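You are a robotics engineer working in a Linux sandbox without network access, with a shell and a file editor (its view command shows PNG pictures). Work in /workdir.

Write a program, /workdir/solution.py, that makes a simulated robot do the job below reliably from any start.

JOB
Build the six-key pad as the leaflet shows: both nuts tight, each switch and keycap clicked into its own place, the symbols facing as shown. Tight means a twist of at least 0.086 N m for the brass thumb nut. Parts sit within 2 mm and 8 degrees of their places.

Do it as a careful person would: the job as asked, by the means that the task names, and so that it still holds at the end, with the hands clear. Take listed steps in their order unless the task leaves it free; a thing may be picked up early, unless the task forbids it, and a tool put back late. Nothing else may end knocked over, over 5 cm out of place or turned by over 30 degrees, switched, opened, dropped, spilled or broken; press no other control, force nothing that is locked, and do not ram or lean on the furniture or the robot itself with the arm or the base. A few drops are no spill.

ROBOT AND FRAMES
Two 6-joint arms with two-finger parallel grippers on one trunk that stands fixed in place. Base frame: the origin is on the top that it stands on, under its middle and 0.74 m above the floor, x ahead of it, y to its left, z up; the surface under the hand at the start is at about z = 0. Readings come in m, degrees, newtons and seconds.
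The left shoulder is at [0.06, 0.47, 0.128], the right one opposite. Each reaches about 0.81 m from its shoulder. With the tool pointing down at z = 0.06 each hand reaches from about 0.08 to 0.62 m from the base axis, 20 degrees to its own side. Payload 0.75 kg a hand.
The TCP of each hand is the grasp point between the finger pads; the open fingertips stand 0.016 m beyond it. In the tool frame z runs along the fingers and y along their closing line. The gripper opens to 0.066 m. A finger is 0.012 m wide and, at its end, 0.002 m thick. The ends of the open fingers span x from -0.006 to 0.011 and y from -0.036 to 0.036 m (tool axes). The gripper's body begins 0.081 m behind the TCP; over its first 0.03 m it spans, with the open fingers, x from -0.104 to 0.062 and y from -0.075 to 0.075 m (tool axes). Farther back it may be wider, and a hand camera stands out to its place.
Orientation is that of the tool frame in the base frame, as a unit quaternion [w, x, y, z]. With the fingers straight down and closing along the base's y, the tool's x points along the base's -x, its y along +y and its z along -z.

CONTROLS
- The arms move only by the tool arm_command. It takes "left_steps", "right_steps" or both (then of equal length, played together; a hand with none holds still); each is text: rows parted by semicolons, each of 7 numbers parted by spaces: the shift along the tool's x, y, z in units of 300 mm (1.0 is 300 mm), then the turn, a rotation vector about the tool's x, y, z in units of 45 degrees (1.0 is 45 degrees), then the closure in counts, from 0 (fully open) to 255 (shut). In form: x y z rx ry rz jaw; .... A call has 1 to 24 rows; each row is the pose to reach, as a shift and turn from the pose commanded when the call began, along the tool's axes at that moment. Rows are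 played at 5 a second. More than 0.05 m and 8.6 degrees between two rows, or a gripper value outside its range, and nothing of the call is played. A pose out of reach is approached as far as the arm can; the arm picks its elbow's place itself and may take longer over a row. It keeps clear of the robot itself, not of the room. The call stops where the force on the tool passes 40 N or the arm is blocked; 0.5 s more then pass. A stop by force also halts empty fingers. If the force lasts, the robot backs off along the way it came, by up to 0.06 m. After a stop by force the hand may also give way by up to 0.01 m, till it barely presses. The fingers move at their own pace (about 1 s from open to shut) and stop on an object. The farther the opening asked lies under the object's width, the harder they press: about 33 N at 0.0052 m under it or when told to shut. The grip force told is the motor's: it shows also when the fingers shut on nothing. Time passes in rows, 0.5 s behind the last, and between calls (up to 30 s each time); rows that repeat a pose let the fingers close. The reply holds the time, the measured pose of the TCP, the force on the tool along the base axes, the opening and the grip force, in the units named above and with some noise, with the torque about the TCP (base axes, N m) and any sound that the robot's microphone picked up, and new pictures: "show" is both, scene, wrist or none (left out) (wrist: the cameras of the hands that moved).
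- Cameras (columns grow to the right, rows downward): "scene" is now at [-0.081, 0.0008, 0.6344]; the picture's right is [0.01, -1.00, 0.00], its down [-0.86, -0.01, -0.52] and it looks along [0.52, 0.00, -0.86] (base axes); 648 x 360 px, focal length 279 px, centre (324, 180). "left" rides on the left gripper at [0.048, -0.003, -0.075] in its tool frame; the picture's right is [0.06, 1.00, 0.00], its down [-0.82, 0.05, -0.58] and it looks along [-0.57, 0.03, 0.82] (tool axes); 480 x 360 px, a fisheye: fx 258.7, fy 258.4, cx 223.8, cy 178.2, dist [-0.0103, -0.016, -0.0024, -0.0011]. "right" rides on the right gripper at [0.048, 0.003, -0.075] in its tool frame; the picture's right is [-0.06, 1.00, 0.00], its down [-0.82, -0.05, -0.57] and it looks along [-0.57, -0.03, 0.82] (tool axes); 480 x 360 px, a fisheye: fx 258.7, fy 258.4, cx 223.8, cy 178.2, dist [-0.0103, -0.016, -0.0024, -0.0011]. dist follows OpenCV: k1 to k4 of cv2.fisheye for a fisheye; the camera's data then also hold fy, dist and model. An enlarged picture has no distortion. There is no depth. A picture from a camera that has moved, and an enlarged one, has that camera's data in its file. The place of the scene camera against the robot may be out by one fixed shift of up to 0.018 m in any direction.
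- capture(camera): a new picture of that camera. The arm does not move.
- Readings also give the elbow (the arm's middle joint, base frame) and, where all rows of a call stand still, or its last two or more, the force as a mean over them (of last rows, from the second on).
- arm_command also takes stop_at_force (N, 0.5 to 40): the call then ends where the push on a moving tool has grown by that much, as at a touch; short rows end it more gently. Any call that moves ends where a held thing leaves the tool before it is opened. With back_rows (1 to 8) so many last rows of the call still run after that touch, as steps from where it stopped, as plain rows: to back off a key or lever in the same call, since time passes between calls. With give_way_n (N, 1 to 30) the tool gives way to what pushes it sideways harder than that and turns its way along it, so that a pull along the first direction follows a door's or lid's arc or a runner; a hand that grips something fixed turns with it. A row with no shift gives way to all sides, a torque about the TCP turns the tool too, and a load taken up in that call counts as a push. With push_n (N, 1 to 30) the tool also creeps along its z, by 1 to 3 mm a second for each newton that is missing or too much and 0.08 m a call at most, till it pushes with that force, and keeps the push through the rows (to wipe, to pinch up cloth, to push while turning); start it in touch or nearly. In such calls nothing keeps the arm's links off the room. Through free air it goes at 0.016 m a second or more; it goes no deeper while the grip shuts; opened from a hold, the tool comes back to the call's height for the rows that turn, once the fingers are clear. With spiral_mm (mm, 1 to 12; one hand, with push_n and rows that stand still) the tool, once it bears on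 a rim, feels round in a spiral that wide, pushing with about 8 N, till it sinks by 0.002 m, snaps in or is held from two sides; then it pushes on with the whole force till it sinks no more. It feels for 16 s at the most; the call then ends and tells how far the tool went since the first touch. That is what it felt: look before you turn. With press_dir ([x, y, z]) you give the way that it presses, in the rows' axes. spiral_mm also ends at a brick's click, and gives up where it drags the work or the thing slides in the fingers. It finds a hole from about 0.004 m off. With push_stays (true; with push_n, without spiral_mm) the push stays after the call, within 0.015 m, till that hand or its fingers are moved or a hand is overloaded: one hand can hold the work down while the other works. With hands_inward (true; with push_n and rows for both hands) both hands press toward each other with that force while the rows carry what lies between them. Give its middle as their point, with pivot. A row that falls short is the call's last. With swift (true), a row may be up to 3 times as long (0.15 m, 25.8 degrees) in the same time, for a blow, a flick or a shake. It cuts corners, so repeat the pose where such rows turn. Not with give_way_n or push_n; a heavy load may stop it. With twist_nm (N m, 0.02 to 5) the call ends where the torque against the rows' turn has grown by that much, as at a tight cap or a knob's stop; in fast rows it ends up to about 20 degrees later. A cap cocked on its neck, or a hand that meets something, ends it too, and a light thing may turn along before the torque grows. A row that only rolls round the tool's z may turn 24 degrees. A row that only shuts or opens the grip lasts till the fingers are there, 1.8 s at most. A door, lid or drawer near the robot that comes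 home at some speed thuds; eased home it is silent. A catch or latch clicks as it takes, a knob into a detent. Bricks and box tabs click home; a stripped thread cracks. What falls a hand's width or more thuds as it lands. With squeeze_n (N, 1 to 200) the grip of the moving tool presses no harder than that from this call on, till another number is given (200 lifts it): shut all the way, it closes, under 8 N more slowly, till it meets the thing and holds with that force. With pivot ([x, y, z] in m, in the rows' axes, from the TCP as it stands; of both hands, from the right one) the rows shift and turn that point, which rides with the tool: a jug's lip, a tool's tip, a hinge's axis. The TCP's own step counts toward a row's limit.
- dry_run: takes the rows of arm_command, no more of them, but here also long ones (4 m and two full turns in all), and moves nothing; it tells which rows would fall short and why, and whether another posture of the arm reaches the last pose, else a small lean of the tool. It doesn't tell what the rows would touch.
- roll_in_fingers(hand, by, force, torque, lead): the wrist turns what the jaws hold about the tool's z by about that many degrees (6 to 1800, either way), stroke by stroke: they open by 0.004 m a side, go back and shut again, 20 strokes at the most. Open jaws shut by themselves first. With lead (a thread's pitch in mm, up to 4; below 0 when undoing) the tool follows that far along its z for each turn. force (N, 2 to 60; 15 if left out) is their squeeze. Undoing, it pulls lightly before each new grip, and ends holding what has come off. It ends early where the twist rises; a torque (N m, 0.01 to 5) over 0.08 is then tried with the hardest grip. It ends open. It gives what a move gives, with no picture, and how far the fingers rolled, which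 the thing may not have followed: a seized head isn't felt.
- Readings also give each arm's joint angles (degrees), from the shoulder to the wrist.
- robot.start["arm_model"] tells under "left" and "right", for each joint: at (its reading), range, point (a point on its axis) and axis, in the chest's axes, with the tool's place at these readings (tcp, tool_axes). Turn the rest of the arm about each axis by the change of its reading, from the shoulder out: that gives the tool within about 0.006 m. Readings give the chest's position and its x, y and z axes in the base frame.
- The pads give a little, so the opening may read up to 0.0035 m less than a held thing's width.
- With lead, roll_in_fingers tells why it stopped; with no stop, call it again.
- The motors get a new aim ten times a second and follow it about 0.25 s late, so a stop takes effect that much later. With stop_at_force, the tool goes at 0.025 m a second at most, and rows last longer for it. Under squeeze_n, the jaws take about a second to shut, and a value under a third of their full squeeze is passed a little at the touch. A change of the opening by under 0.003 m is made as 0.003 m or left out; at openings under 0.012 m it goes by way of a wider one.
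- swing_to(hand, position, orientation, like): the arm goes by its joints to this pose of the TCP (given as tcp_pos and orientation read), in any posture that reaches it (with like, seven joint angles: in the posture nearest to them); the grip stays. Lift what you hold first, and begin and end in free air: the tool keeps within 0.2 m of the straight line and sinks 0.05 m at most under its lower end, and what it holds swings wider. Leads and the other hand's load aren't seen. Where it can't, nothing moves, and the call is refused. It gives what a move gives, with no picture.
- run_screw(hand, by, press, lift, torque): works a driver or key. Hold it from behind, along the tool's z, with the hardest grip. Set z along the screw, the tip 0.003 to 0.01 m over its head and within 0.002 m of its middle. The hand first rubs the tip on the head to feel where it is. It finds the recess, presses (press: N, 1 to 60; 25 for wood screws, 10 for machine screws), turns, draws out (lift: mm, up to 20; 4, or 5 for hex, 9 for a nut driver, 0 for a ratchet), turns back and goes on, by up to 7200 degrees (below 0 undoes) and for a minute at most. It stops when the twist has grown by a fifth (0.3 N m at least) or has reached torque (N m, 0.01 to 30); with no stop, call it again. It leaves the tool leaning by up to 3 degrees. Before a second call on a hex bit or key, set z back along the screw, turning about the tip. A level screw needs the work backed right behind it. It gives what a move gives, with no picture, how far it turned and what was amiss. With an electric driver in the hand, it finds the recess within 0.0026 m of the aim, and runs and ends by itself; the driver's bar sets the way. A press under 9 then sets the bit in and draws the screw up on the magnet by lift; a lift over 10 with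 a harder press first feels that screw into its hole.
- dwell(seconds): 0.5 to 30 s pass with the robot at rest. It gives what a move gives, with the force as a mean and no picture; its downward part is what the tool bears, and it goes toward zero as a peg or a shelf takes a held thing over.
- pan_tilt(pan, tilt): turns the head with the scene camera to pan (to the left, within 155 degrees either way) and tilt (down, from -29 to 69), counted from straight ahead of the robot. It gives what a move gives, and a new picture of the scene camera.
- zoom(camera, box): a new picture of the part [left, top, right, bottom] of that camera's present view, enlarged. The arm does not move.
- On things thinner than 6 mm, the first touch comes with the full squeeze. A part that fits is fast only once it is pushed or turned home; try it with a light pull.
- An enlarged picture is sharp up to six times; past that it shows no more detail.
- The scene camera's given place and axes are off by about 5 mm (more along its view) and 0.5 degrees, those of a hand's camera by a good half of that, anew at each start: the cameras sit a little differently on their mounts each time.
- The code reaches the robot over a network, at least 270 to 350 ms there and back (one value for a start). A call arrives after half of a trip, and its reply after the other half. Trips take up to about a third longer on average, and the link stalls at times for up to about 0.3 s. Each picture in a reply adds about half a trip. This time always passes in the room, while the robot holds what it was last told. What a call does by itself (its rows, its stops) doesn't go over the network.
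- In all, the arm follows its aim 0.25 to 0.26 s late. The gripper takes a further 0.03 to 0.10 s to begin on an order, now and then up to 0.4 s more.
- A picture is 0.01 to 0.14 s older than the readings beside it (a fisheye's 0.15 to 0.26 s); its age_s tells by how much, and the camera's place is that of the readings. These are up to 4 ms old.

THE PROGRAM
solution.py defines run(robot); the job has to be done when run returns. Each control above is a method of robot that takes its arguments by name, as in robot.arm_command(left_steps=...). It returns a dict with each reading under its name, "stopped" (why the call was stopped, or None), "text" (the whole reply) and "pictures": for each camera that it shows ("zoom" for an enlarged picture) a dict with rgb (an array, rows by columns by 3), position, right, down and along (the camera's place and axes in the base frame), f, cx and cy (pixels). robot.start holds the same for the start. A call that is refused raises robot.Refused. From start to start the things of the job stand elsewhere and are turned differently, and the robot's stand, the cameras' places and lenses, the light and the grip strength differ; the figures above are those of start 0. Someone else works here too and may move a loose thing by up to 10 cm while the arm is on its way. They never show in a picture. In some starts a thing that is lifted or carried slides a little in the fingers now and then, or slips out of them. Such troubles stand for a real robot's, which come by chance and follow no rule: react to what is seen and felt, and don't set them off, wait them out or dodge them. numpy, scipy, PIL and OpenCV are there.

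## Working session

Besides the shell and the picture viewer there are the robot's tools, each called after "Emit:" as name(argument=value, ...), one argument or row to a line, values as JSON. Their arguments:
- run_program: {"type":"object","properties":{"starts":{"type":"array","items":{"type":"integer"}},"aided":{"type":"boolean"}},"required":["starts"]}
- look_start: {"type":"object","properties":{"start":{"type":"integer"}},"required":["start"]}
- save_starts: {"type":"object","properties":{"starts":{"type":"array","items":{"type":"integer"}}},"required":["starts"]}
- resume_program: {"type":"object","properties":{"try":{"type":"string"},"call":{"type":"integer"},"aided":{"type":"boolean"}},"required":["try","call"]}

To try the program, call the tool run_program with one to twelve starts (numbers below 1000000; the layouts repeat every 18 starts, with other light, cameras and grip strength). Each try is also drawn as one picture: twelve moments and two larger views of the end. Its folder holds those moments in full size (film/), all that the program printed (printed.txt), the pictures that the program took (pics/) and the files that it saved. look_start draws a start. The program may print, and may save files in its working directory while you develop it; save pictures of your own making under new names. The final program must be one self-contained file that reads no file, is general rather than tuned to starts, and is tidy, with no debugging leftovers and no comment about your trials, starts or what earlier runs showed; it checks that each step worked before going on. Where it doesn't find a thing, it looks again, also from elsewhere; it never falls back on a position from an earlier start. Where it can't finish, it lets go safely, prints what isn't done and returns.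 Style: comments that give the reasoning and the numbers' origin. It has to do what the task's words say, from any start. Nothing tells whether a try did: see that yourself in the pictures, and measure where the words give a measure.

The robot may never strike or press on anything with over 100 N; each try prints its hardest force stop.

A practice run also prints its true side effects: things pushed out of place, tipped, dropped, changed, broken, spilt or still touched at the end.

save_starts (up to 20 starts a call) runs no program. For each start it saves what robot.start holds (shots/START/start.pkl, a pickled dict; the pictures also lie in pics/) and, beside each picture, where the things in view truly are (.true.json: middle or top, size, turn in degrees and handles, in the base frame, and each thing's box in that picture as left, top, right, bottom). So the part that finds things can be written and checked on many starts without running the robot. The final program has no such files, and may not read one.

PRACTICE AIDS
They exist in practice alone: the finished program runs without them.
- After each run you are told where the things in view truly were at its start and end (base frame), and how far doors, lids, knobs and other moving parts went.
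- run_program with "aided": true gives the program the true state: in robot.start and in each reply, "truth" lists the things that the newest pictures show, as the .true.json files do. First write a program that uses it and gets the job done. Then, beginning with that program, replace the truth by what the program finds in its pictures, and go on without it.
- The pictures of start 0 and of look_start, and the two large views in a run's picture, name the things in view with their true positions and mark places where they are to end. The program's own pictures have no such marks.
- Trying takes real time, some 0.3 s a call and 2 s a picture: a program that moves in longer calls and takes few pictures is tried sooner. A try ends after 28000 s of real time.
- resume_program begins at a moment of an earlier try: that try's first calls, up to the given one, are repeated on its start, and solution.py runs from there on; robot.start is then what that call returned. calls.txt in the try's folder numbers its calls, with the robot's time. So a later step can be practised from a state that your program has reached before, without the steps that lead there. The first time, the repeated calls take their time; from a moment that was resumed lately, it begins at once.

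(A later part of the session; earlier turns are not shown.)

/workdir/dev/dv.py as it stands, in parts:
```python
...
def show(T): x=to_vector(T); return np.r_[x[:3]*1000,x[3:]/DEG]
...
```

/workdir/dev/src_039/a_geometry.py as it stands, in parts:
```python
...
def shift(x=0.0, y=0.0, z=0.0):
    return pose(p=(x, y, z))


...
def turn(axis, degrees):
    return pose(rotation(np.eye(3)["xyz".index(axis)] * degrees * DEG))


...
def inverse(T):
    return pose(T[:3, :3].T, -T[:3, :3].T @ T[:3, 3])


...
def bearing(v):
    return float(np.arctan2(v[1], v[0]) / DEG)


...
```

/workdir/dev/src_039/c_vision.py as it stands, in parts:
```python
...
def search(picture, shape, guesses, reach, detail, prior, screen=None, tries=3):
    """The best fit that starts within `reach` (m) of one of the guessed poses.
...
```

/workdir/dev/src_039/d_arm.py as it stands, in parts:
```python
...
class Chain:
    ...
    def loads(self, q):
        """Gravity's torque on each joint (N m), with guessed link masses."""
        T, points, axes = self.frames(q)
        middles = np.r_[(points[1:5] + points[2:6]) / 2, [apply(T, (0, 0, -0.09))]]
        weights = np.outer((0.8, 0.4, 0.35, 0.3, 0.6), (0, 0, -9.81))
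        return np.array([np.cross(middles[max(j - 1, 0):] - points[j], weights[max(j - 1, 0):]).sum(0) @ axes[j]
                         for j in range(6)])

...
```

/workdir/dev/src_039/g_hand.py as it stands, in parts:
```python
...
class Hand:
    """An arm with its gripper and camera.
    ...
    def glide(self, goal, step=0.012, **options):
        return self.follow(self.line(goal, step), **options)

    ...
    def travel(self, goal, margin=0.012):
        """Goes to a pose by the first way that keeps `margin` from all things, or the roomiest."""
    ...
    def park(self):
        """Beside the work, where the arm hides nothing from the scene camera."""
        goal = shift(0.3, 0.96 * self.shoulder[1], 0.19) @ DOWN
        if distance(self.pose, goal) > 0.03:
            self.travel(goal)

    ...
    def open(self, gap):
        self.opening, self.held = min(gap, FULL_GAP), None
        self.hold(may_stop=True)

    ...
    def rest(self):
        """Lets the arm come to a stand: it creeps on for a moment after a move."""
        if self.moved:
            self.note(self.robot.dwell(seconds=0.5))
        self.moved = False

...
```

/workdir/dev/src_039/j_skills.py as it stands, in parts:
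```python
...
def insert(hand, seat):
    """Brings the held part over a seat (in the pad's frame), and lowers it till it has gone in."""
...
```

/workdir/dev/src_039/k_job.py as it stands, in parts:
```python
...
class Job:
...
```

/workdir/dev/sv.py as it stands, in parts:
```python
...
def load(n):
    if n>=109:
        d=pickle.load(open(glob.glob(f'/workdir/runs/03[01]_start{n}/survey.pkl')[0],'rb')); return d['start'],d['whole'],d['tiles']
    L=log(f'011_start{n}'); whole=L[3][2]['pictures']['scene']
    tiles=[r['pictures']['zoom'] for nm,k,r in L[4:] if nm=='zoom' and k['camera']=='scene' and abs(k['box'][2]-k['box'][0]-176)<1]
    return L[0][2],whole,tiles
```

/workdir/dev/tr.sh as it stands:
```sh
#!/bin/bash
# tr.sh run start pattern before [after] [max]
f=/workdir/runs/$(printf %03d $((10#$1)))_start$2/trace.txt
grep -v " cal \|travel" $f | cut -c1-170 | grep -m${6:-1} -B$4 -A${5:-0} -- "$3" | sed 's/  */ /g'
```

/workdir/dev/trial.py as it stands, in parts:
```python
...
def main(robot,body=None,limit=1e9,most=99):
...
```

```bash
cd /workdir; dev/tr.sh 39 104 "do not get round" 12 3 2;  echo; dev/tr.sh 39 117 "do not get round" 14 3 2
```

```text
[ 300 444.3] settle [ 1.93 -0.44 -0.64 -0.09 0.01 -0.08]
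[ 301 445.6] closed F[3.1, -4.8, -0.6] Tz-0.02 gap15.9
[ 302 447.1] press (6, 12, 12) F[-2.2, 3.6, 12.4] Tz-0.04 gap15.5 [ 0.1 -0.29 -0.29]
[ 305 455.3] stroke 330 15 0.06 False spin 165 F[1.2, -0.8, 3.9] Tz-0.05 gap15.5
[ 311 463.8] pad ov37 0.99/403 [-0.14 0.32 0.32 -0.02 0.02 -0.03]
[ 312 463.8] seated left thumb nut ov38 0.85/269 [ 0.13 -0.19 2.57 0.5 -0.03 0.36] aside 0.28 h 2.62 
[ 327 484.1] settle [ 1.26 -0.24 -1.01 -0.12 -0.06 -0.13]
[ 328 485.4] closed F[3.3, -6.6, -0.6] Tz-0.05 gap15.9
[ 333 490.7] pad ov39 1.00/383 [-0.12 0.09 0.45 -0.02 0.03 -0. ]
[ 334 490.7] seated left thumb nut ov40 0.85/249 [ 0. -0.3 2.2 0.49 -0.19 -0.03] aside 0.30 h 2.26 
[ 338 502.6] pad ov41 1.00/348 [-0.09 -0.51 0.52 0. -0.02 0.13]
[ 339 502.6] LAYERS ov42 0.97/175 [0.17 0.5 0.01]
[ 342 506.8] loose ov43 0.99/422 [-0.14 0.02 0.45 0.37 -0.06 -0.08] at [280.46 78.12 21.05] tilt 0 
[ 359 528.8] settle [-1.88 1.4 -2.34 0.12 -0.31 -0.26]
[ 359 528.8] PRINT The left thumb nut: the fingers do not get round it.
[ 359 528.8] free hands
[ 372 536.2] survey missing [] base [280.53 77.86 0. 0. 0. -89.59]
[ 372 536.2] ===== left thumb nut cpu 71
[ 372 536.2] grasp left seat 0.0 open 30 [-2.94 -1.7 4. ] 
[ 375 551.1] loose ov44 0.79/216 [-0.05 -0.41 0.39 -0.44 0.44 -0.24] at [279.97 152.71 28.64] tilt 0 colour [164. 105. 39.] med [62. 69. 70.] misfit 2.5 
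[ 375 551.1] grasp left seat 0.0 open 30 [-2.94 -1.7 4. ] 
[ 376 551.1] pad ov45 1.00/136 [-0.41 -0.28 0.06 0.02 0.03 0.02]
[ 379 557.0] loose ov46 0.77/280 [-0.09 0.22 0.14 0.03 -0.36 0.16] at [280.19 152.81 28.78] tilt 0 colour [104. 93. 41.] med [84. 68. 61.] misfit 2.0 
[ 396 578.7] settle [-2.86 -0.26 -2.53 0.27 -0.25 -0.2 ]
[ 396 578.7] PRINT The left thumb nut: the fingers do not get round it.
[ 396 578.7] free hands
[ 409 585.4] survey missing [] base [280.53 77.86 0. 0. 0. -89.59]
[ 409 585.4] look over
```

```bash
cd /workdir; cat src/d_arm.py; for s in 100 101 102 104 105 106 107 109 111 113 114 117; do python - <<EOF
import re,numpy as np
L=[l for l in open('runs/039_start$s/trace.txt')]
side=None; out={'left':[],'right':[]}
for l in L:
    m=re.search(r'travel (left|right)',l)
    if m: side=m.group(1)
    m=re.search(r'settle \[(.*?)\]',l)
    if m and side: out[side].append([float(x) for x in m.group(1).split()][:3])
print($s,*[(k,len(v),np.median(v,0).round(2).tolist(),np.percentile(np.linalg.norm(v,axis=1),[50,90,100]).round(1).tolist()) for k,v in out.items() if v])
EOF
done
```

```text
from c_vision import *


# ---------------------------------------------------------------- the arm's geometry and its errors

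JOINTS = [0, 1, 3, 4, 5, 6]             # the third of the seven readings is no joint
GIVE = np.array([0, 0.134, 0.118, 0, 0, 0])     # degrees that shoulder and elbow yield to 1 N m
DOWN = pose(np.diag([-1.0, 1.0, -1.0]))  # fingers down, camera looking along the base's x


def reading(reply, side):
    w, x, y, z = reply[side + "_orientation"]
    return pose(Rotation.from_quat([x, y, z, w]).as_matrix(), reply[side + "_tcp_pos"])


class Chain:
    """An arm's kinematics from robot.start["arm_model"]; joint angles are in degrees."""

    def __init__(self, start, side):
        model, chest = start["arm_model"][side], np.array(start["chest position"])
        self.at = np.array(model["at"])[JOINTS]
        self.limits = np.array(model["range"])[JOINTS]
        self.points = np.array(model["point"])[JOINTS] + chest
        self.axes = unit(np.array(model["axis"])[JOINTS])
        self.home = pose(nearest_rotation(np.array(model["tool_axes"]).T), np.array(model["tcp"]) + chest)
        self.offsets, self.mount, self.flange = np.zeros(6), np.eye(4), np.eye(4)

    def frames(self, q):
        """The tool's pose, and a point on each joint's axis and that axis."""
        T, points, axes = self.mount, [], []
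        for axis, point, a in zip(self.axes, self.points, (q + self.offsets - self.at) * DEG):
            points.append(T[:3, :3] @ point + T[:3, 3])
            axes.append(T[:3, :3] @ axis)
            R = rotation(axis * a)
            T = T @ pose(R, point - R @ point)
        return T @ self.home @ self.flange, np.array(points), np.array(axes)

    def tool(self, q):
        return self.frames(q)[0]

    def jacobian(self, q):
        T, points, axes = self.frames(q)
        return T, np.r_[np.cross(axes, T[:3, 3] - points).T, axes.T] * DEG

    def solve(self, goal, q):
        """The joint angles near q for a pose, or None."""
        for _ in range(25):
            T, J = self.jacobian(q)
            miss = np.r_[goal[:3, 3] - T[:3, 3], to_vector(goal @ inverse(T))[3:]]
            if np.abs(miss).max() < 2e-6:
                return q
            step = np.linalg.solve(J.T @ J + 1e-10 * np.eye(6), J.T @ miss)
            q = q + step * min(1, 25 / np.abs(step).max())
        return None

    def loads(self, q):
        """Gravity's torque on each joint (N m), with guessed link masses."""
        T, points, axes = self.frames(q)
        middles = np.r_[(points[1:5] + points[2:6]) / 2, [apply(T, (0, 0, -0.09))]]
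        weights = np.outer((0.8, 0.4, 0.35, 0.3, 0.6), (0, 0, -9.81))
        return np.array([np.cross(middles[max(j - 1, 0):] - points[j], weights[max(j - 1, 0):]).sum(0) @ axes[j]
                         for j in range(6)])

    def slack(self, q):
        """How far each joint sags under its order, and how far friction lets it trail (degrees).

        Both were fitted to the readings after some 250 free moves.
        """
        load = self.loads(q)
        return load * GIVE, (0.1, 0.1, 0.08, 0.18, 0.2, 0.18) + np.abs(load) * (0, 0.075, 0.075, 0, 0, 0)
100 ('left', 78, [-0.08, -0.1, -0.05], [0.8, 1.3, 2.3]) ('right', 14, [-0.15, 1.0, -1.45], [2.2, 3.1, 3.7])
101 ('left', 43, [-0.05, 0.1, 0.03], [0.7, 1.3, 1.7]) ('right', 28, [0.12, 0.05, -0.03], [0.6, 1.1, 1.4])
102 ('left', 38, [-0.18, -0.06, -0.36], [0.8, 1.7, 2.0]) ('right', 53, [0.07, -0.14, 0.23], [0.7, 2.3, 2.9])
104 ('left', 19, [0.33, -0.15, -0.31], [0.8, 1.8, 2.6]) ('right', 62, [-0.08, 0.14, 0.04], [0.6, 1.1, 16.5])
105 ('left', 48, [-0.08, -0.06, -0.15], [0.7, 1.6, 3.0]) ('right', 24, [-0.03, -0.02, 0.0], [0.7, 0.9, 1.0])
106 ('left', 22, [-0.06, -0.06, -0.1], [0.8, 1.5, 2.0]) ('right', 63, [-0.12, -0.22, -0.12], [0.7, 3.7, 6.8])
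107 ('left', 11, [0.5, 0.18, -0.93], [1.6, 4.3, 4.9]) ('right', 56, [0.03, -0.04, 0.02], [0.6, 1.0, 3.8])
109 ('left', 33, [-0.15, 0.02, -0.07], [0.9, 1.7, 2.1]) ('right', 17, [-0.05, -0.14, -0.11], [0.6, 1.1, 1.5])
111 ('left', 22, [-0.2, 0.04, -0.08], [1.3, 3.0, 3.4]) ('right', 12, [-0.11, -0.28, 0.27], [0.6, 1.0, 1.1])
113 ('right', 35, [0.16, 0.23, -0.11], [0.6, 2.8, 3.6])
114 ('left', 62, [0.06, -0.05, 0.03], [0.7, 1.1, 2.3]) ('right', 12, [-0.07, 0.29, -0.38], [1.2, 2.7, 2.8])
117 ('left', 12, [-0.47, -0.16, -1.14], [1.9, 3.5, 3.8]) ('right', 4, [-0.37, 0.1, -0.22], [0.5, 0.7, 0.8])
```

```bash
cd /workdir; grep -v " cal " runs/039_start117/trace.txt | cut -c1-150 | sed 's/  */ /g' | sed -n 1,200p | grep -n "settle\|travel\|=====\|\*" | head -70; sed -n 376,398p runs/039_start117/calls.txt | cut -c1-220
```

```text
1:[ 3 4.8] travel left [300. 451.39 190. ] [ 5. -21. 116. 0. 86. 4.]
2:[ 5 10.2] travel right [ 300. -451.01 190. ] [ 4. -21. 116. -0. 85. 4.]
4:[ 19 25.6] travel left [271.13 112.57 88.06] [59. 15. 94. -0. 71. -1.]
5:[ 22 30.6] travel left [273.61 104.35 91.21] [ 69. 15. 95. -18. 70. -28.]
6:[ 25 36.9] travel left [330.84 75.2 77.78] [ 54. 41. 54. 6. 102. -105.]
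7:[ 28 42.2] travel left [307.05 62.88 88.06] [ 59. 26. 78. 2. 77. -150.]
8:[ 32 51.4] travel left [262.24 128.04 77.45] [ 60. 4. 113. 2. 49. 1.]
9:[ 35 56.4] travel left [242.08 118.38 73.81] [ 63. 1. 119. 1. 40. 48.]
10:[ 38 62.6] travel left [277.36 60.29 91.21] [56. 35. 64. 13. 96. 97.]
11:[ 41 68.4] travel left [264.78 51.6 86.08] [ 68. 21. 86. -7. 70. 163.]
12:[ 45 78.1] travel left [300. 451.39 190. ] [ 5. -21. 115. 1. 87. 7.]
14:[ 49 85.8] travel right [265.16 48.39 85.34] [69. 47. 40. 0. 93. -0.]
15:[ 52 91.5] travel right [265.89 54.65 87.87] [61. 45. 46. 19. 91. 34.]
16:[ 55 97.2] travel right [258.85 32.52 74.35] [68. 29. 76. 1. 63. -5.]
17:[ 58 102.8] travel right [280.38 25.91 71.84] [ 65. 25. 84. 1. 53. -50.]
18:[ 61 110.5] travel right [ 300. -451.01 190. ] [ 3. -22. 116. 1. 89. -0.]
20:[ 71 110.5] ===== circuit board cpu 27
22:[ 72 134.6] travel left [338.31 405.64 49.55] [ 20. -15. 141. -13. 37. 39.]
26:[ 81 148.5] settle [-0.65 -0.05 0.25 0.07 -0.1 -0.18]
29:[ 86 158.0] travel left [307.62 121.24 42.75] [50. 25. 88. 11. 75. 50.]
36:[ 95 168.3] settle [ 0.2 -0.08 0.09 0.26 -0.11 0.06]
40:[ 103 179.1] settle [-0.29 -0.16 -0.58 0.04 -0.07 0.14]
44:[ 110 185.9] ===== switch plate cpu 38
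46:[ 111 193.2] travel left [300. 451.39 190. ] [ 5. -21. 115. 1. 87. 7.]
47:[ 112 197.8] travel right [ 387.08 -184.97 46.24] [ 36. 17. 102. 12. 59. -63.]
51:[ 123 212.2] settle [-0.4 0.32 -0.11 -0.02 0.03 0.08]
54:[ 128 219.7] * arm_command ['stopped in row 4 (right hand): the held thing left the tool']
57:[ 132 227.9] travel right [ 300. -451.01 190. ] [ 4. -21. 116. 1. 89. -0.]
59:[ 142 227.9] ===== switch plate cpu 47
61:[ 143 243.9] travel right [ 409.67 -230.83 31.55] [ 29. 16. 104. 13. 57. -70.]
65:[ 152 256.2] settle [-0.36 -0.08 -0.32 0.03 -0.04 -0.23]
68:[ 157 265.9] travel right [281.11 22.22 45.1 ] [ 63. 33. 74. 7. 66. -33.]
75:[ 170 280.3] settle [-0.38 0.28 -0.59 0.04 0.05 0.02]
79:[ 184 298.6] settle [ 0.11 -0.2 0.18 0.08 -0.06 -0. ]
83:[ 191 305.4] ===== left thumb nut cpu 53
85:[ 203 318.9] travel right [ 300. -451.01 190. ] [ 3. -22. 116. 1. 89. -0.]
86:[ 204 322.3] travel left [174.53 363.89 33.97] [ 43. -27. 151. 2. 56. 11.]
90:[ 237 354.4] settle [-1.08 -0.86 -1.08 0.18 0.03 -0.05]
94:[ 243 367.6] travel left [279.65 150.77 48.23] [ 55. 12. 106. 2. 62. 165.]
101:[ 269 398.9] settle [ 1.04 0.24 -1.42 -0.19 0.04 -0.06]
111:[ 300 444.3] settle [ 1.93 -0.44 -0.64 -0.09 0.01 -0.08]
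117:[ 327 484.1] settle [ 1.26 -0.24 -1.01 -0.12 -0.06 -0.13]
121:[ 336 501.2] travel left [280.94 77.9 51.8 ] [ 61. 24. 88. 2. 69. -27.]
125:[ 359 528.8] settle [-1.88 1.4 -2.34 0.12 -0.31 -0.26]
128:[ 362 536.2] travel left [300. 451.39 190. ] [ 5. -20. 115. 1. 87. 7.]
130:[ 372 536.2] ===== left thumb nut cpu 71
132:[ 373 549.8] travel left [278.36 155.76 62.23] [ 56. 11. 105. 1. 64. -2.]
137:[ 396 578.7] settle [-2.86 -0.26 -2.53 0.27 -0.25 -0.2 ]
140:[ 399 585.4] travel left [300. 451.39 190. ] [ 5. -20. 115. 1. 87. 7.]
143:[ 409 585.4] ===== left thumb nut cpu 79
145:[ 410 599.0] travel left [278.25 155.66 62.61] [ 56. 11. 105. 2. 64. -2.]
150:[ 433 628.1] settle [-1.58 -0.17 -1.21 0.04 -0.19 0.1 ]
157:[ 459 663.5] settle [ 2.02 -0.54 -1.8 -0.02 0.19 -0.18]
161:[ 468 680.6] travel left [280.76 77.8 51.8 ] [ 61. 24. 87. 2. 69. -26.]
165:[ 491 707.9] settle [-1.88 1.85 -2.31 0.03 -0.21 -0.24]
168:[ 494 715.2] travel left [300. 451.39 190. ] [ 5. -21. 115. 1. 87. 7.]
170:[ 504 715.2] ===== left thumb nut cpu 90
172:[ 507 737.5] travel left [-17.07 325.9 53.59] [ 104. -22. 144. 14. 69. -137.]
176:[ 514 755.2] travel left [300. 451.39 190. ] [ 5. -21. 115. 1. 87. 7.]
179:[ 525 768.6] travel left [260.32 123.96 49.33] [ 60. 7. 114. 2. 44. 1.]
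182:[ 528 769.9] ===== left thumb nut cpu 98
184:[ 530 780.9] travel left [-17.04 325.9 53.59] [ 104. -22. 144. 14. 68. -138.]
188:[ 537 798.7] travel left [300. 451.39 190. ] [ 5. -21. 115. 1. 87. 7.]
190:[ 547 798.7] ===== left thumb nut cpu 104
192:[ 550 821.0] travel left [-17.06 325.92 53.59] [ 104. -22. 144. 14. 68. -137.]
198:[ 563 842.1] travel left [300. 451.39 190. ] [ 5. -21. 115. 1. 87. 7.]
376 553.9 s zoom
377 555.6 s arm_command
378 557.0 s dwell
379 557.3 s zoom
380 559.3 s arm_command
381 560.6 s dwell
382 561.6 s arm_command
383 563.0 s dwell
384 564.0 s arm_command
385 565.3 s dwell
386 566.4 s arm_command
387 567.8 s dwell
388 568.8 s arm_command
389 570.2 s dwell
390 571.3 s arm_command
391 572.7 s dwell
392 573.7 s arm_command
393 575.1 s dwell
394 576.2 s arm_command
395 577.5 s dwell
396 578.7 s arm_command
397 580.0 s arm_command
398 581.6 s arm_command
```

```bash
cd /workdir
cat > dev/e5.py <<'EOF'
"""friction identification"""
from trial import *
LOG=[]
def body(robot):
    job=Job(robot); rng=np.random.default_rng(1)
    orig=Hand.follow
    def follow(self,path,**o):
        q0=self.q.copy(); orders=[]
        s=self.send
        def send(os_,**k): orders.extend(os_); return s(os_,**k)
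        self.send=send
        try: r=orig(self,path,**o)
        finally: del self.send
        q1=self.q.copy(); self.rest()
        LOG.append(dict(side=self.side,q0=q0,path=np.array(path),orders=np.array(orders),q1=q1,q=self.q.copy(),load=self.told.loads(self.q),F=S['last'][self.side+'_wrist_force'],tag=S.get('tag')))
        return r
    Hand.follow=follow
    for hand in job.hands:
        job.park(); sg=np.sign(hand.shoulder[1])
        for k in range(14):
            p=np.array([rng.uniform(.15,.3),sg*rng.uniform(-.05,.25),.075])
            goal=shift(*p)@turn('z',bearing(p-hand.shoulder)+rng.uniform(-60,60))@DOWN
            S['tag']='travel'
            try: hand.travel(shift(z=.02)@goal)
            except Trouble as t: L(t); continue
            S['tag']='down'; hand.glide(shift(z=2*MM)@goal,5*MM)
            for i in range(4):
                S['tag']='fine%d'%i; hand.glide(goal); L('miss',hand.side,i,show(inverse(goal)@hand.pose))
        pickle.dump(LOG,open('log.pkl','wb'))
EOF
cat > solution.py <<'EOF'
import sys; sys.path.insert(0,'/workdir/dev')
def run(robot):
    import trial, e5
    trial.main(robot,e5.body)
EOF
```

```text
(no output)
```

Emit:
run_program(
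  starts=[100,107,111,106,113,117,101,114],
  aided=true,
)

```text
start 100: the program ran to its end; ended at 500 s after 345 calls; force stops 0; side effects: none; picture: runs/040_start100/film.png
truly, at the start (base frame, m): keypad base middle [0.308, 0.095, 0.016], turned -90.0 degrees; keypad circuit board middle [0.367, 0.305, 0.016], turned -90.0 degrees; switch plate middle [0.402, -0.097, 0.003], turned -85.0 degrees; brass thumb nut middle [0.384, 0.106, 0.006], turned 49.0 degrees; brass thumb nut middle [0.419, 0.19, 0.006], turned -56.0 degrees; red key switch middle [0.119, 0.34, 0.008], turned 75.0 degrees; yellow key switch middle [0.305, 0.261, 0.008], turned -94.0 degrees; blue key switch middle [0.224, 0.023, 0.008], turned -158.0 degrees; brown key switch middle [0.101, 0.073, 0.008], turned 113.0 degrees; green key switch middle [0.039, 0.155, 0.008], turned -86.0 degrees; purple key switch middle [0.179, 0.414, 0.008], turned 82.0 degrees; white keycap middle [0.322, -0.048, 0.006], turned 170.0 degrees; teal keycap middle [0.269, -0.132, 0.006], turned 174.0 degrees; grey keycap middle [0.361, -0.284, 0.006], turned -32.0 degrees; orange keycap middle [0.042, -0.145, 0.006], turned 21.0 degrees; black keycap middle [0.178, -0.117, 0.006], turned -114.0 degrees
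truly, at the end (base frame, m): keypad base middle [0.308, 0.095, 0.016], turned -90.0 degrees; keypad circuit board middle [0.367, 0.305, 0.016], turned -90.0 degrees; switch plate middle [0.402, -0.097, 0.003], turned -85.0 degrees; brass thumb nut middle [0.384, 0.106, 0.006], turned 49.0 degrees; brass thumb nut middle [0.419, 0.19, 0.006], turned -56.0 degrees; red key switch middle [0.119, 0.34, 0.008], turned 75.0 degrees; yellow key switch middle [0.305, 0.261, 0.008], turned -94.0 degrees; blue key switch middle [0.224, 0.023, 0.008], turned -158.0 degrees; brown key switch middle [0.101, 0.073, 0.008], turned 113.0 degrees; green key switch middle [0.039, 0.155, 0.008], turned -86.0 degrees; purple key switch middle [0.179, 0.414, 0.008], turned 82.0 degrees; white keycap middle [0.322, -0.048, 0.006], turned 170.0 degrees; teal keycap middle [0.269, -0.132, 0.006], turned 174.0 degrees; grey keycap middle [0.361, -0.284, 0.006], turned -32.0 degrees; orange keycap middle [0.042, -0.145, 0.006], turned 21.0 degrees; black keycap middle [0.178, -0.117, 0.006], turned -114.0 degrees
sim 500 s, real 354 s, cpu 2 s, calls 344

start 107: the program ran to its end; ended at 489 s after 345 calls; force stops 0; side effects: none; picture: runs/040_start107/film.png
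truly, at the start (base frame, m): keypad base middle [0.294, -0.076, 0.016], turned -83.0 degrees; keypad circuit board middle [0.367, 0.155, 0.016], turned -90.0 degrees; switch plate middle [0.376, -0.325, 0.017], turned -96.0 degrees; brass thumb nut middle [0.209, -0.096, 0.006], turned 59.0 degrees; brass thumb nut middle [0.152, -0.271, 0.006], turned 170.0 degrees; red key switch middle [0.438, -0.03, 0.008], turned -152.0 degrees; yellow key switch middle [0.426, 0.242, 0.008], turned -19.0 degrees; blue key switch middle [0.457, 0.17, 0.008], turned 165.0 degrees; brown key switch middle [0.421, 0.068, 0.008], turned 169.0 degrees; green key switch middle [0.308, 0.063, 0.008], turned 35.0 degrees; purple key switch middle [0.416, -0.08, 0.008], turned -10.0 degrees; white keycap middle [0.194, -0.139, 0.006], turned 54.0 degrees; teal keycap middle [0.17, -0.202, 0.006], turned -18.0 degrees; grey keycap middle [0.214, -0.219, 0.006], turned -28.0 degrees; orange keycap middle [0.381, -0.001, 0.006], turned 67.0 degrees; black keycap middle [0.447, -0.339, 0.006], turned -39.0 degrees
truly, at the end (base frame, m): keypad base middle [0.294, -0.076, 0.016], turned -83.0 degrees; keypad circuit board middle [0.367, 0.155, 0.016], turned -90.0 degrees; switch plate middle [0.376, -0.325, 0.017], turned -96.0 degrees; brass thumb nut middle [0.209, -0.096, 0.006], turned 59.0 degrees; brass thumb nut middle [0.152, -0.271, 0.006], turned 170.0 degrees; red key switch middle [0.438, -0.03, 0.008], turned -152.0 degrees; yellow key switch middle [0.426, 0.242, 0.008], turned -19.0 degrees; blue key switch middle [0.457, 0.17, 0.008], turned 165.0 degrees; brown key switch middle [0.421, 0.068, 0.008], turned 169.0 degrees; green key switch middle [0.308, 0.063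, 0.008], turned 35.0 degrees; purple key switch middle [0.416, -0.08, 0.008], turned -10.0 degrees; white keycap middle [0.194, -0.139, 0.006], turned 54.0 degrees; teal keycap middle [0.17, -0.202, 0.006], turned -18.0 degrees; grey keycap middle [0.214, -0.219, 0.006], turned -28.0 degrees; orange keycap middle [0.381, -0.001, 0.006], turned 67.0 degrees; black keycap middle [0.447, -0.339, 0.006], turned -39.0 degrees
sim 488 s, real 349 s, cpu 2 s, calls 344

start 111: the program ran to its end; ended at 488 s after 345 calls; force stops 0; side effects: none; picture: runs/040_start111/film.png
truly, at the start (base frame, m): keypad base middle [0.258, -0.043, 0.016], turned -87.0 degrees; keypad circuit board middle [0.428, 0.202, 0.004], turned -74.0 degrees; switch plate middle [0.366, -0.273, 0.017], turned -99.0 degrees; brass thumb nut middle [0.368, 0.032, 0.006], turned -26.0 degrees; brass thumb nut middle [0.147, -0.058, 0.006], turned -70.0 degrees; red key switch middle [0.101, 0.086, 0.008], turned -51.0 degrees; yellow key switch middle [0.291, 0.297, 0.008], turned 61.0 degrees; blue key switch middle [0.165, -0.149, 0.008], turned -128.0 degrees; brown key switch middle [0.177, 0.332, 0.008], turned -108.0 degrees; green key switch middle [0.09, 0.138, 0.008], turned 26.0 degrees; purple key switch middle [0.429, -0.052, 0.008], turned 106.0 degrees; white keycap middle [0.404, -0.099, 0.006], turned 12.0 degrees; teal keycap middle [0.129, -0.353, 0.006], turned -56.0 degrees; grey keycap middle [0.298, -0.342, 0.006], turned 158.0 degrees; orange keycap middle [0.301, -0.207, 0.006], turned -108.0 degrees; black keycap middle [0.175, -0.009, 0.006], turned 133.0 degrees
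truly, at the end (base frame, m): keypad base middle [0.258, -0.043, 0.016], turned -87.0 degrees; keypad circuit board middle [0.428, 0.202, 0.004], turned -74.0 degrees; switch plate middle [0.366, -0.273, 0.017], turned -99.0 degrees; brass thumb nut middle [0.368, 0.032, 0.006], turned -26.0 degrees; brass thumb nut middle [0.147, -0.058, 0.006], turned -70.0 degrees; red key switch middle [0.101, 0.086, 0.008], turned -51.0 degrees; yellow key switch middle [0.291, 0.297, 0.008], turned 61.0 degrees; blue key switch middle [0.165, -0.149, 0.008], turned -128.0 degrees; brown key switch middle [0.177, 0.332, 0.008], turned -108.0 degrees; green key switch middle [0.09, 0.138, 0.008], turned 26.0 degrees; purple key switch middle [0.429, -0.052, 0.008], turned 106.0 degrees; white keycap middle [0.404, -0.099, 0.006], turned 12.0 degrees; teal keycap middle [0.129, -0.353, 0.006], turned -56.0 degrees; grey keycap middle [0.298, -0.342, 0.006], turned 158.0 degrees; orange keycap middle [0.301, -0.207, 0.006], turned -108.0 degrees; black keycap middle [0.175, -0.009, 0.006], turned 133.0 degrees
sim 488 s, real 342 s, cpu 2 s, calls 344

start 106: the program ran to its end; ended at 510 s after 345 calls; force stops 0; side effects: none; picture: runs/040_start106/film.png
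truly, at the start (base frame, m): keypad base middle [0.298, -0.034, 0.016], turned -93.0 degrees; keypad circuit board middle [0.368, 0.225, 0.016], turned -85.0 degrees; switch plate middle [0.308, -0.288, 0.003], turned -84.0 degrees; brass thumb nut middle [0.398, -0.104, 0.006], turned -26.0 degrees; brass thumb nut middle [0.167, 0.054, 0.006], turned 82.0 degrees; red key switch middle [0.104, -0.06, 0.008], turned -46.0 degrees; yellow key switch middle [0.38, 0.021, 0.008], turned -125.0 degrees; blue key switch middle [0.125, 0.257, 0.008], turned 45.0 degrees; brown key switch middle [0.417, 0.097, 0.008], turned -48.0 degrees; green key switch middle [0.452, 0.153, 0.008], turned -54.0 degrees; purple key switch middle [0.376, -0.063, 0.008], turned -149.0 degrees; white keycap middle [0.197, -0.267, 0.006], turned -106.0 degrees; teal keycap middle [0.223, -0.053, 0.006], turned -124.0 degrees; grey keycap middle [0.24, -0.211, 0.006], turned -27.0 degrees; orange keycap middle [0.428, -0.009, 0.006], turned -72.0 degrees; black keycap middle [0.435, -0.113, 0.006], turned 88.0 degrees
truly, at the end (base frame, m): keypad base middle [0.298, -0.034, 0.016], turned -93.0 degrees; keypad circuit board middle [0.368, 0.225, 0.016], turned -85.0 degrees; switch plate middle [0.308, -0.288, 0.003], turned -84.0 degrees; brass thumb nut middle [0.398, -0.104, 0.006], turned -26.0 degrees; brass thumb nut middle [0.167, 0.054, 0.006], turned 82.0 degrees; red key switch middle [0.104, -0.06, 0.008], turned -46.0 degrees; yellow key switch middle [0.38, 0.021, 0.008], turned -125.0 degrees; blue key switch middle [0.125, 0.257, 0.008], turned 45.0 degrees; brown key switch middle [0.417, 0.097, 0.008], turned -48.0 degrees; green key switch middle [0.452, 0.153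, 0.008], turned -54.0 degrees; purple key switch middle [0.376, -0.063, 0.008], turned -149.0 degrees; white keycap middle [0.197, -0.267, 0.006], turned -106.0 degrees; teal keycap middle [0.223, -0.053, 0.006], turned -124.0 degrees; grey keycap middle [0.24, -0.211, 0.006], turned -27.0 degrees; orange keycap middle [0.428, -0.009, 0.006], turned -72.0 degrees; black keycap middle [0.435, -0.113, 0.006], turned 88.0 degrees
sim 509 s, real 355 s, cpu 2 s, calls 344

start 113: the program ran to its end; ended at 511 s after 345 calls; force stops 0; side effects: none; picture: runs/040_start113/film.png
truly, at the start (base frame, m): keypad base middle [0.193, -0.103, 0.016], turned 78.0 degrees; keypad circuit board middle [0.305, 0.072, 0.014], turned -88.0 degrees; switch plate middle [0.27, -0.358, 0.01], turned -95.0 degrees; brass thumb nut middle [0.365, -0.364, 0.006], turned -49.0 degrees; brass thumb nut middle [0.393, -0.114, 0.006], turned 65.0 degrees; red key switch middle [0.044, -0.064, 0.008], turned -175.0 degrees; yellow key switch middle [0.125, 0.254, 0.008], turned 11.0 degrees; blue key switch middle [0.247, 0.26, 0.008], turned -157.0 degrees; brown key switch middle [0.09, 0.08, 0.008], turned -118.0 degrees; green key switch middle [0.398, 0.127, 0.008], turned -128.0 degrees; purple key switch middle [0.401, 0.029, 0.008], turned -90.0 degrees; white keycap middle [0.034, -0.144, 0.006], turned -179.0 degrees; teal keycap middle [0.089, 0.013, 0.006], turned -73.0 degrees; grey keycap middle [0.254, -0.231, 0.006], turned -100.0 degrees; orange keycap middle [0.077, -0.156, 0.006], turned -31.0 degrees; black keycap middle [0.354, -0.085, 0.006], turned -163.0 degrees
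truly, at the end (base frame, m): keypad base middle [0.193, -0.103, 0.016], turned 78.0 degrees; keypad circuit board middle [0.305, 0.072, 0.014], turned -88.0 degrees; switch plate middle [0.27, -0.358, 0.01], turned -95.0 degrees; brass thumb nut middle [0.365, -0.364, 0.006], turned -49.0 degrees; brass thumb nut middle [0.393, -0.114, 0.006], turned 65.0 degrees; red key switch middle [0.044, -0.064, 0.008], turned -175.0 degrees; yellow key switch middle [0.125, 0.254, 0.008], turned 11.0 degrees; blue key switch middle [0.247, 0.26, 0.008], turned -157.0 degrees; green key switch middle [0.398, 0.127, 0.008], turned -128.0 degrees; purple key switch middle [0.401, 0.029, 0.008], turned -90.0 degrees; white keycap middle [0.034, -0.144, 0.006], turned -179.0 degrees; teal keycap middle [0.089, 0.013, 0.006], turned -73.0 degrees; grey keycap middle [0.254, -0.231, 0.006], turned -100.0 degrees; orange keycap middle [0.077, -0.156, 0.006], turned -31.0 degrees; black keycap middle [0.354, -0.085, 0.006], turned -163.0 degrees; pink keycap middle [0.288, -0.091, 0.006], turned 47.0 degrees
sim 510 s, real 358 s, cpu 2 s, calls 344

start 117: the program ran to its end; ended at 498 s after 345 calls; force stops 0; side effects: none; picture: runs/040_start117/film.png
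truly, at the start (base frame, m): keypad base middle [0.273, 0.075, 0.016], turned -90.0 degrees; keypad circuit board middle [0.332, 0.358, 0.016], turned -84.0 degrees; switch plate middle [0.378, -0.169, 0.017], turned -90.0 degrees; brass thumb nut middle [0.173, 0.361, 0.006], turned -132.0 degrees; brass thumb nut middle [0.234, -0.163, 0.006], turned 49.0 degrees; red key switch middle [0.133, 0.119, 0.008], turned 160.0 degrees; yellow key switch middle [0.175, 0.151, 0.008], turned 61.0 degrees; blue key switch middle [0.423, 0.143, 0.008], turned 112.0 degrees; brown key switch middle [0.141, 0.198, 0.008], turned 156.0 degrees; green key switch middle [0.346, 0.171, 0.008], turned 172.0 degrees; purple key switch middle [0.097, 0.202, 0.008], turned 115.0 degrees; white keycap middle [0.193, -0.125, 0.006], turned 93.0 degrees; teal keycap middle [0.376, 0.032, 0.006], turned 149.0 degrees; grey keycap middle [0.163, -0.251, 0.006], turned 140.0 degrees; orange keycap middle [0.439, 0.043, 0.006], turned -175.0 degrees; black keycap middle [0.189, -0.074, 0.006], turned 109.0 degrees
truly, at the end (base frame, m): keypad base middle [0.273, 0.075, 0.016], turned -90.0 degrees; keypad circuit board middle [0.332, 0.358, 0.016], turned -84.0 degrees; switch plate middle [0.378, -0.169, 0.017], turned -90.0 degrees; brass thumb nut middle [0.173, 0.361, 0.006], turned -132.0 degrees; brass thumb nut middle [0.234, -0.163, 0.006], turned 49.0 degrees; red key switch middle [0.133, 0.119, 0.008], turned 160.0 degrees; yellow key switch middle [0.175, 0.151, 0.008], turned 61.0 degrees; blue key switch middle [0.423, 0.143, 0.008], turned 112.0 degrees; brown key switch middle [0.141, 0.198, 0.008], turned 156.0 degrees; green key switch middle [0.346, 0.171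, 0.008], turned 172.0 degrees; purple key switch middle [0.097, 0.202, 0.008], turned 115.0 degrees; white keycap middle [0.193, -0.125, 0.006], turned 93.0 degrees; teal keycap middle [0.376, 0.032, 0.006], turned 149.0 degrees; grey keycap middle [0.163, -0.251, 0.006], turned 140.0 degrees; orange keycap middle [0.439, 0.043, 0.006], turned -175.0 degrees; black keycap middle [0.189, -0.074, 0.006], turned 109.0 degrees
sim 498 s, real 351 s, cpu 2 s, calls 344

start 101: the program ran to its end; ended at 512 s after 345 calls; force stops 0; side effects: none; picture: runs/040_start101/film.png
truly, at the start (base frame, m): keypad base middle [0.295, 0.007, 0.016], turned -113.0 degrees; keypad circuit board middle [0.352, 0.29, 0.014], turned -97.0 degrees; switch plate middle [0.428, -0.2, 0.003], turned -102.0 degrees; brass thumb nut middle [0.428, -0.03, 0.006], turned 93.0 degrees; brass thumb nut middle [0.141, 0.179, 0.006], turned 35.0 degrees; red key switch middle [0.185, 0.335, 0.008], turned -174.0 degrees; yellow key switch middle [0.337, 0.166, 0.008], turned 180.0 degrees; blue key switch middle [0.124, 0.267, 0.008], turned -176.0 degrees; brown key switch middle [0.025, 0.252, 0.008], turned 135.0 degrees; green key switch middle [0.416, 0.119, 0.008], turned -100.0 degrees; purple key switch middle [0.154, 0.102, 0.008], turned -33.0 degrees; white keycap middle [0.184, -0.268, 0.006], turned 67.0 degrees; teal keycap middle [0.248, -0.272, 0.006], turned 32.0 degrees; grey keycap middle [0.165, -0.21, 0.006], turned -41.0 degrees; orange keycap middle [0.182, 0.026, 0.006], turned -13.0 degrees; black keycap middle [0.182, -0.123, 0.006], turned 119.0 degrees
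truly, at the end (base frame, m): keypad base middle [0.295, 0.007, 0.016], turned -113.0 degrees; keypad circuit board middle [0.352, 0.29, 0.014], turned -97.0 degrees; switch plate middle [0.428, -0.2, 0.003], turned -102.0 degrees; brass thumb nut middle [0.428, -0.03, 0.006], turned 93.0 degrees; brass thumb nut middle [0.141, 0.179, 0.006], turned 35.0 degrees; red key switch middle [0.185, 0.335, 0.008], turned -174.0 degrees; yellow key switch middle [0.337, 0.166, 0.008], turned 180.0 degrees; blue key switch middle [0.124, 0.267, 0.008], turned -176.0 degrees; brown key switch middle [0.025, 0.252, 0.008], turned 135.0 degrees; green key switch middle [0.416, 0.119, 0.008], turned -100.0 degrees; purple key switch middle [0.154, 0.102, 0.008], turned -33.0 degrees; white keycap middle [0.184, -0.268, 0.006], turned 67.0 degrees; teal keycap middle [0.248, -0.272, 0.006], turned 32.0 degrees; grey keycap middle [0.165, -0.21, 0.006], turned -41.0 degrees; orange keycap middle [0.182, 0.026, 0.006], turned -13.0 degrees; black keycap middle [0.182, -0.123, 0.006], turned 119.0 degrees
sim 511 s, real 361 s, cpu 2 s, calls 344

start 114: the program ran to its end; ended at 486 s after 345 calls; force stops 0; side effects: none; picture: runs/040_start114/film.png
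truly, at the start (base frame, m): keypad base middle [0.312, 0.134, 0.016], turned 14.0 degrees; keypad circuit board middle [0.36, 0.318, 0.016], turned -90.0 degrees; switch plate middle [0.315, -0.192, 0.003], turned -87.0 degrees; brass thumb nut middle [0.247, 0.026, 0.006], turned -158.0 degrees; brass thumb nut middle [0.119, 0.175, 0.006], turned -67.0 degrees; red key switch middle [0.252, -0.098, 0.008], turned 130.0 degrees; yellow key switch middle [0.109, 0.317, 0.008], turned -101.0 degrees; brown key switch middle [0.414, 0.004, 0.008], turned -58.0 degrees; green key switch middle [0.051, 0.107, 0.008], turned -139.0 degrees; purple key switch middle [0.163, 0.3, 0.008], turned -128.0 degrees; white keycap middle [0.178, 0.053, 0.006], turned -162.0 degrees; teal keycap middle [0.259, -0.143, 0.006], turned -127.0 degrees; grey keycap middle [0.31, -0.008, 0.006], turned -22.0 degrees; orange keycap middle [0.138, -0.191, 0.006], turned 65.0 degrees; black keycap middle [0.197, 0.012, 0.006], turned -29.0 degrees; pink keycap middle [0.424, -0.122, 0.006], turned 152.0 degrees
truly, at the end (base frame, m): keypad base middle [0.312, 0.134, 0.016], turned 14.0 degrees; keypad circuit board middle [0.36, 0.318, 0.016], turned -90.0 degrees; switch plate middle [0.315, -0.192, 0.003], turned -87.0 degrees; brass thumb nut middle [0.247, 0.026, 0.006], turned -158.0 degrees; brass thumb nut middle [0.119, 0.175, 0.006], turned -67.0 degrees; red key switch middle [0.252, -0.098, 0.008], turned 130.0 degrees; yellow key switch middle [0.109, 0.317, 0.008], turned -101.0 degrees; blue key switch middle [0.451, 0.159, 0.008], turned 37.0 degrees; brown key switch middle [0.414, 0.004, 0.008], turned -58.0 degrees; green key switch middle [0.051, 0.107, 0.008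], turned -139.0 degrees; purple key switch middle [0.163, 0.3, 0.008], turned -128.0 degrees; white keycap middle [0.178, 0.053, 0.006], turned -162.0 degrees; teal keycap middle [0.259, -0.143, 0.006], turned -127.0 degrees; grey keycap middle [0.31, -0.008, 0.006], turned -22.0 degrees; orange keycap middle [0.138, -0.191, 0.006], turned 65.0 degrees; black keycap middle [0.197, 0.012, 0.006], turned -29.0 degrees
sim 485 s, real 343 s, cpu 2 s, calls 344
```

```bash
cd /workdir; cat > dev/f1.py <<'EOF'
import pickle,numpy as np
np.set_printoptions(precision=2,suppress=True,linewidth=170)
GIVE=np.array([0,.134,.118,0,0,0])
for s in (100,107,111,106,113,117,101,114):
    L=pickle.load(open(f'/workdir/runs/040_start{s}/log.pkl','rb'))
    for side in('left','right'):
        R=[r for r in L if r['side']==side]
        out=[]
        for j in range(6):
            A=[];b=[]
            for r in R:
                mv=r['q'][j]-r['q0'][j]
                if abs(mv)<.15 or r['tag']=='travel' and abs(r['path'][-1][j]-r['path'][-4][j])<.3: continue
                way=np.sign(mv) if r['tag']!='travel' else np.sign(r['path'][-1][j]-r['path'][-4][j])
                lag=r['orders'][-1][j]-r['q'][j]
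                A.append([r['load'][j],way]); b.append(lag)
            A=np.array(A);b=np.array(b)
            if j in(1,2):
                x=np.linalg.lstsq(A,b,rcond=None)[0]; ld=abs(A[:,0]).mean()
                out.append('g%.3f f%.2f(%.2f) sd%.2f'%(-x[0],x[1],(.1,.08)[j-1]+ld*.075,(A@x-b).std()))
            else:
                A[:,0]=1; x=np.linalg.lstsq(A,b,rcond=None)[0]
                out.append('b%5.2f f%.2f sd%.2f'%(x[0],x[1],(A@x-b).std()))
        print(s,side[0],' | '.join(out))
EOF
python dev/f1.py
```

```text
100 l b-0.16 f0.09 sd0.23 | g0.117 f0.46(0.55) sd0.19 | g0.111 f0.36(0.35) sd0.22 | b-0.00 f0.04 sd0.09 | b-0.17 f0.15 sd0.21 | b-0.06 f0.17 sd0.21
100 r b-0.11 f0.11 sd0.10 | g0.067 f0.20(0.56) sd0.15 | g0.129 f0.38(0.35) sd0.26 | b-0.01 f0.07 sd0.10 | b 0.01 f0.16 sd0.18 | b-0.13 f-0.01 sd0.23
107 l b-0.04 f0.04 sd0.14 | g0.125 f0.49(0.55) sd0.15 | g0.098 f0.30(0.35) sd0.21 | b-0.00 f0.03 sd0.11 | b-0.05 f0.04 sd0.18 | b 0.05 f0.12 sd0.15
107 r b-0.01 f0.03 sd0.08 | g0.124 f0.44(0.55) sd0.16 | g0.109 f0.32(0.35) sd0.24 | b 0.04 f0.02 sd0.10 | b-0.03 f0.15 sd0.20 | b-0.06 f-0.02 sd0.15
111 l b-0.02 f0.03 sd0.15 | g0.126 f0.54(0.54) sd0.13 | g0.092 f0.25(0.35) sd0.16 | b-0.00 f-0.00 sd0.08 | b-0.03 f0.14 sd0.18 | b 0.08 f0.01 sd0.18
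111 r b-0.03 f0.02 sd0.14 | g0.125 f0.45(0.52) sd0.18 | g0.090 f0.34(0.35) sd0.18 | b-0.02 f0.04 sd0.10 | b-0.10 f0.08 sd0.21 | b 0.01 f-0.01 sd0.20
106 l b-0.11 f0.11 sd0.14 | g0.118 f0.49(0.54) sd0.18 | g0.134 f0.30(0.36) sd0.24 | b 0.01 f0.03 sd0.08 | b-0.00 f0.15 sd0.20 | b 0.01 f0.07 sd0.21
106 r b-0.08 f0.10 sd0.14 | g0.115 f0.42(0.56) sd0.18 | g0.128 f0.35(0.36) sd0.24 | b 0.04 f0.03 sd0.11 | b 0.04 f0.14 sd0.20 | b-0.01 f0.11 sd0.17
113 l b-0.04 f0.11 sd0.15 | g0.141 f0.58(0.54) sd0.19 | g0.140 f0.45(0.36) sd0.21 | b 0.02 f0.01 sd0.11 | b-0.03 f0.19 sd0.19 | b-0.03 f0.04 sd0.20
113 r b-0.03 f-0.01 sd0.08 | g0.111 f0.35(0.52) sd0.12 | g0.099 f0.29(0.36) sd0.17 | b 0.04 f0.03 sd0.09 | b-0.01 f0.09 sd0.19 | b-0.01 f0.00 sd0.17
117 l b-0.10 f0.08 sd0.14 | g0.139 f0.57(0.55) sd0.21 | g0.092 f0.38(0.35) sd0.21 | b 0.01 f0.08 sd0.07 | b-0.06 f0.13 sd0.19 | b 0.04 f0.05 sd0.14
117 r b-0.09 f0.10 sd0.03 | g0.119 f0.39(0.55) sd0.15 | g0.085 f0.31(0.35) sd0.19 | b-0.01 f0.03 sd0.09 | b-0.17 f0.09 sd0.18 | b-0.06 f0.03 sd0.16
101 l b 0.03 f0.05 sd0.06 | g0.150 f0.65(0.54) sd0.17 | g0.131 f0.47(0.35) sd0.22 | b 0.04 f-0.01 sd0.08 | b-0.06 f0.14 sd0.21 | b-0.03 f0.00 sd0.15
101 r b-0.01 f0.01 sd0.31 | g0.075 f0.10(0.52) sd0.16 | g0.098 f0.33(0.35) sd0.23 | b 0.03 f0.05 sd0.08 | b-0.12 f0.02 sd0.20 | b-0.06 f0.11 sd0.18
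114 l b-0.10 f0.03 sd0.14 | g0.124 f0.49(0.54) sd0.23 | g0.117 f0.24(0.35) sd0.26 | b 0.08 f0.03 sd0.11 | b-0.02 f0.15 sd0.21 | b-0.04 f0.01 sd0.18
114 r b-0.06 f0.08 sd0.09 | g0.109 f0.41(0.53) sd0.15 | g0.129 f0.20(0.36) sd0.26 | b 0.05 f0.02 sd0.10 | b-0.01 f0.06 sd0.19 | b 0.02 f0.01 sd0.19
```

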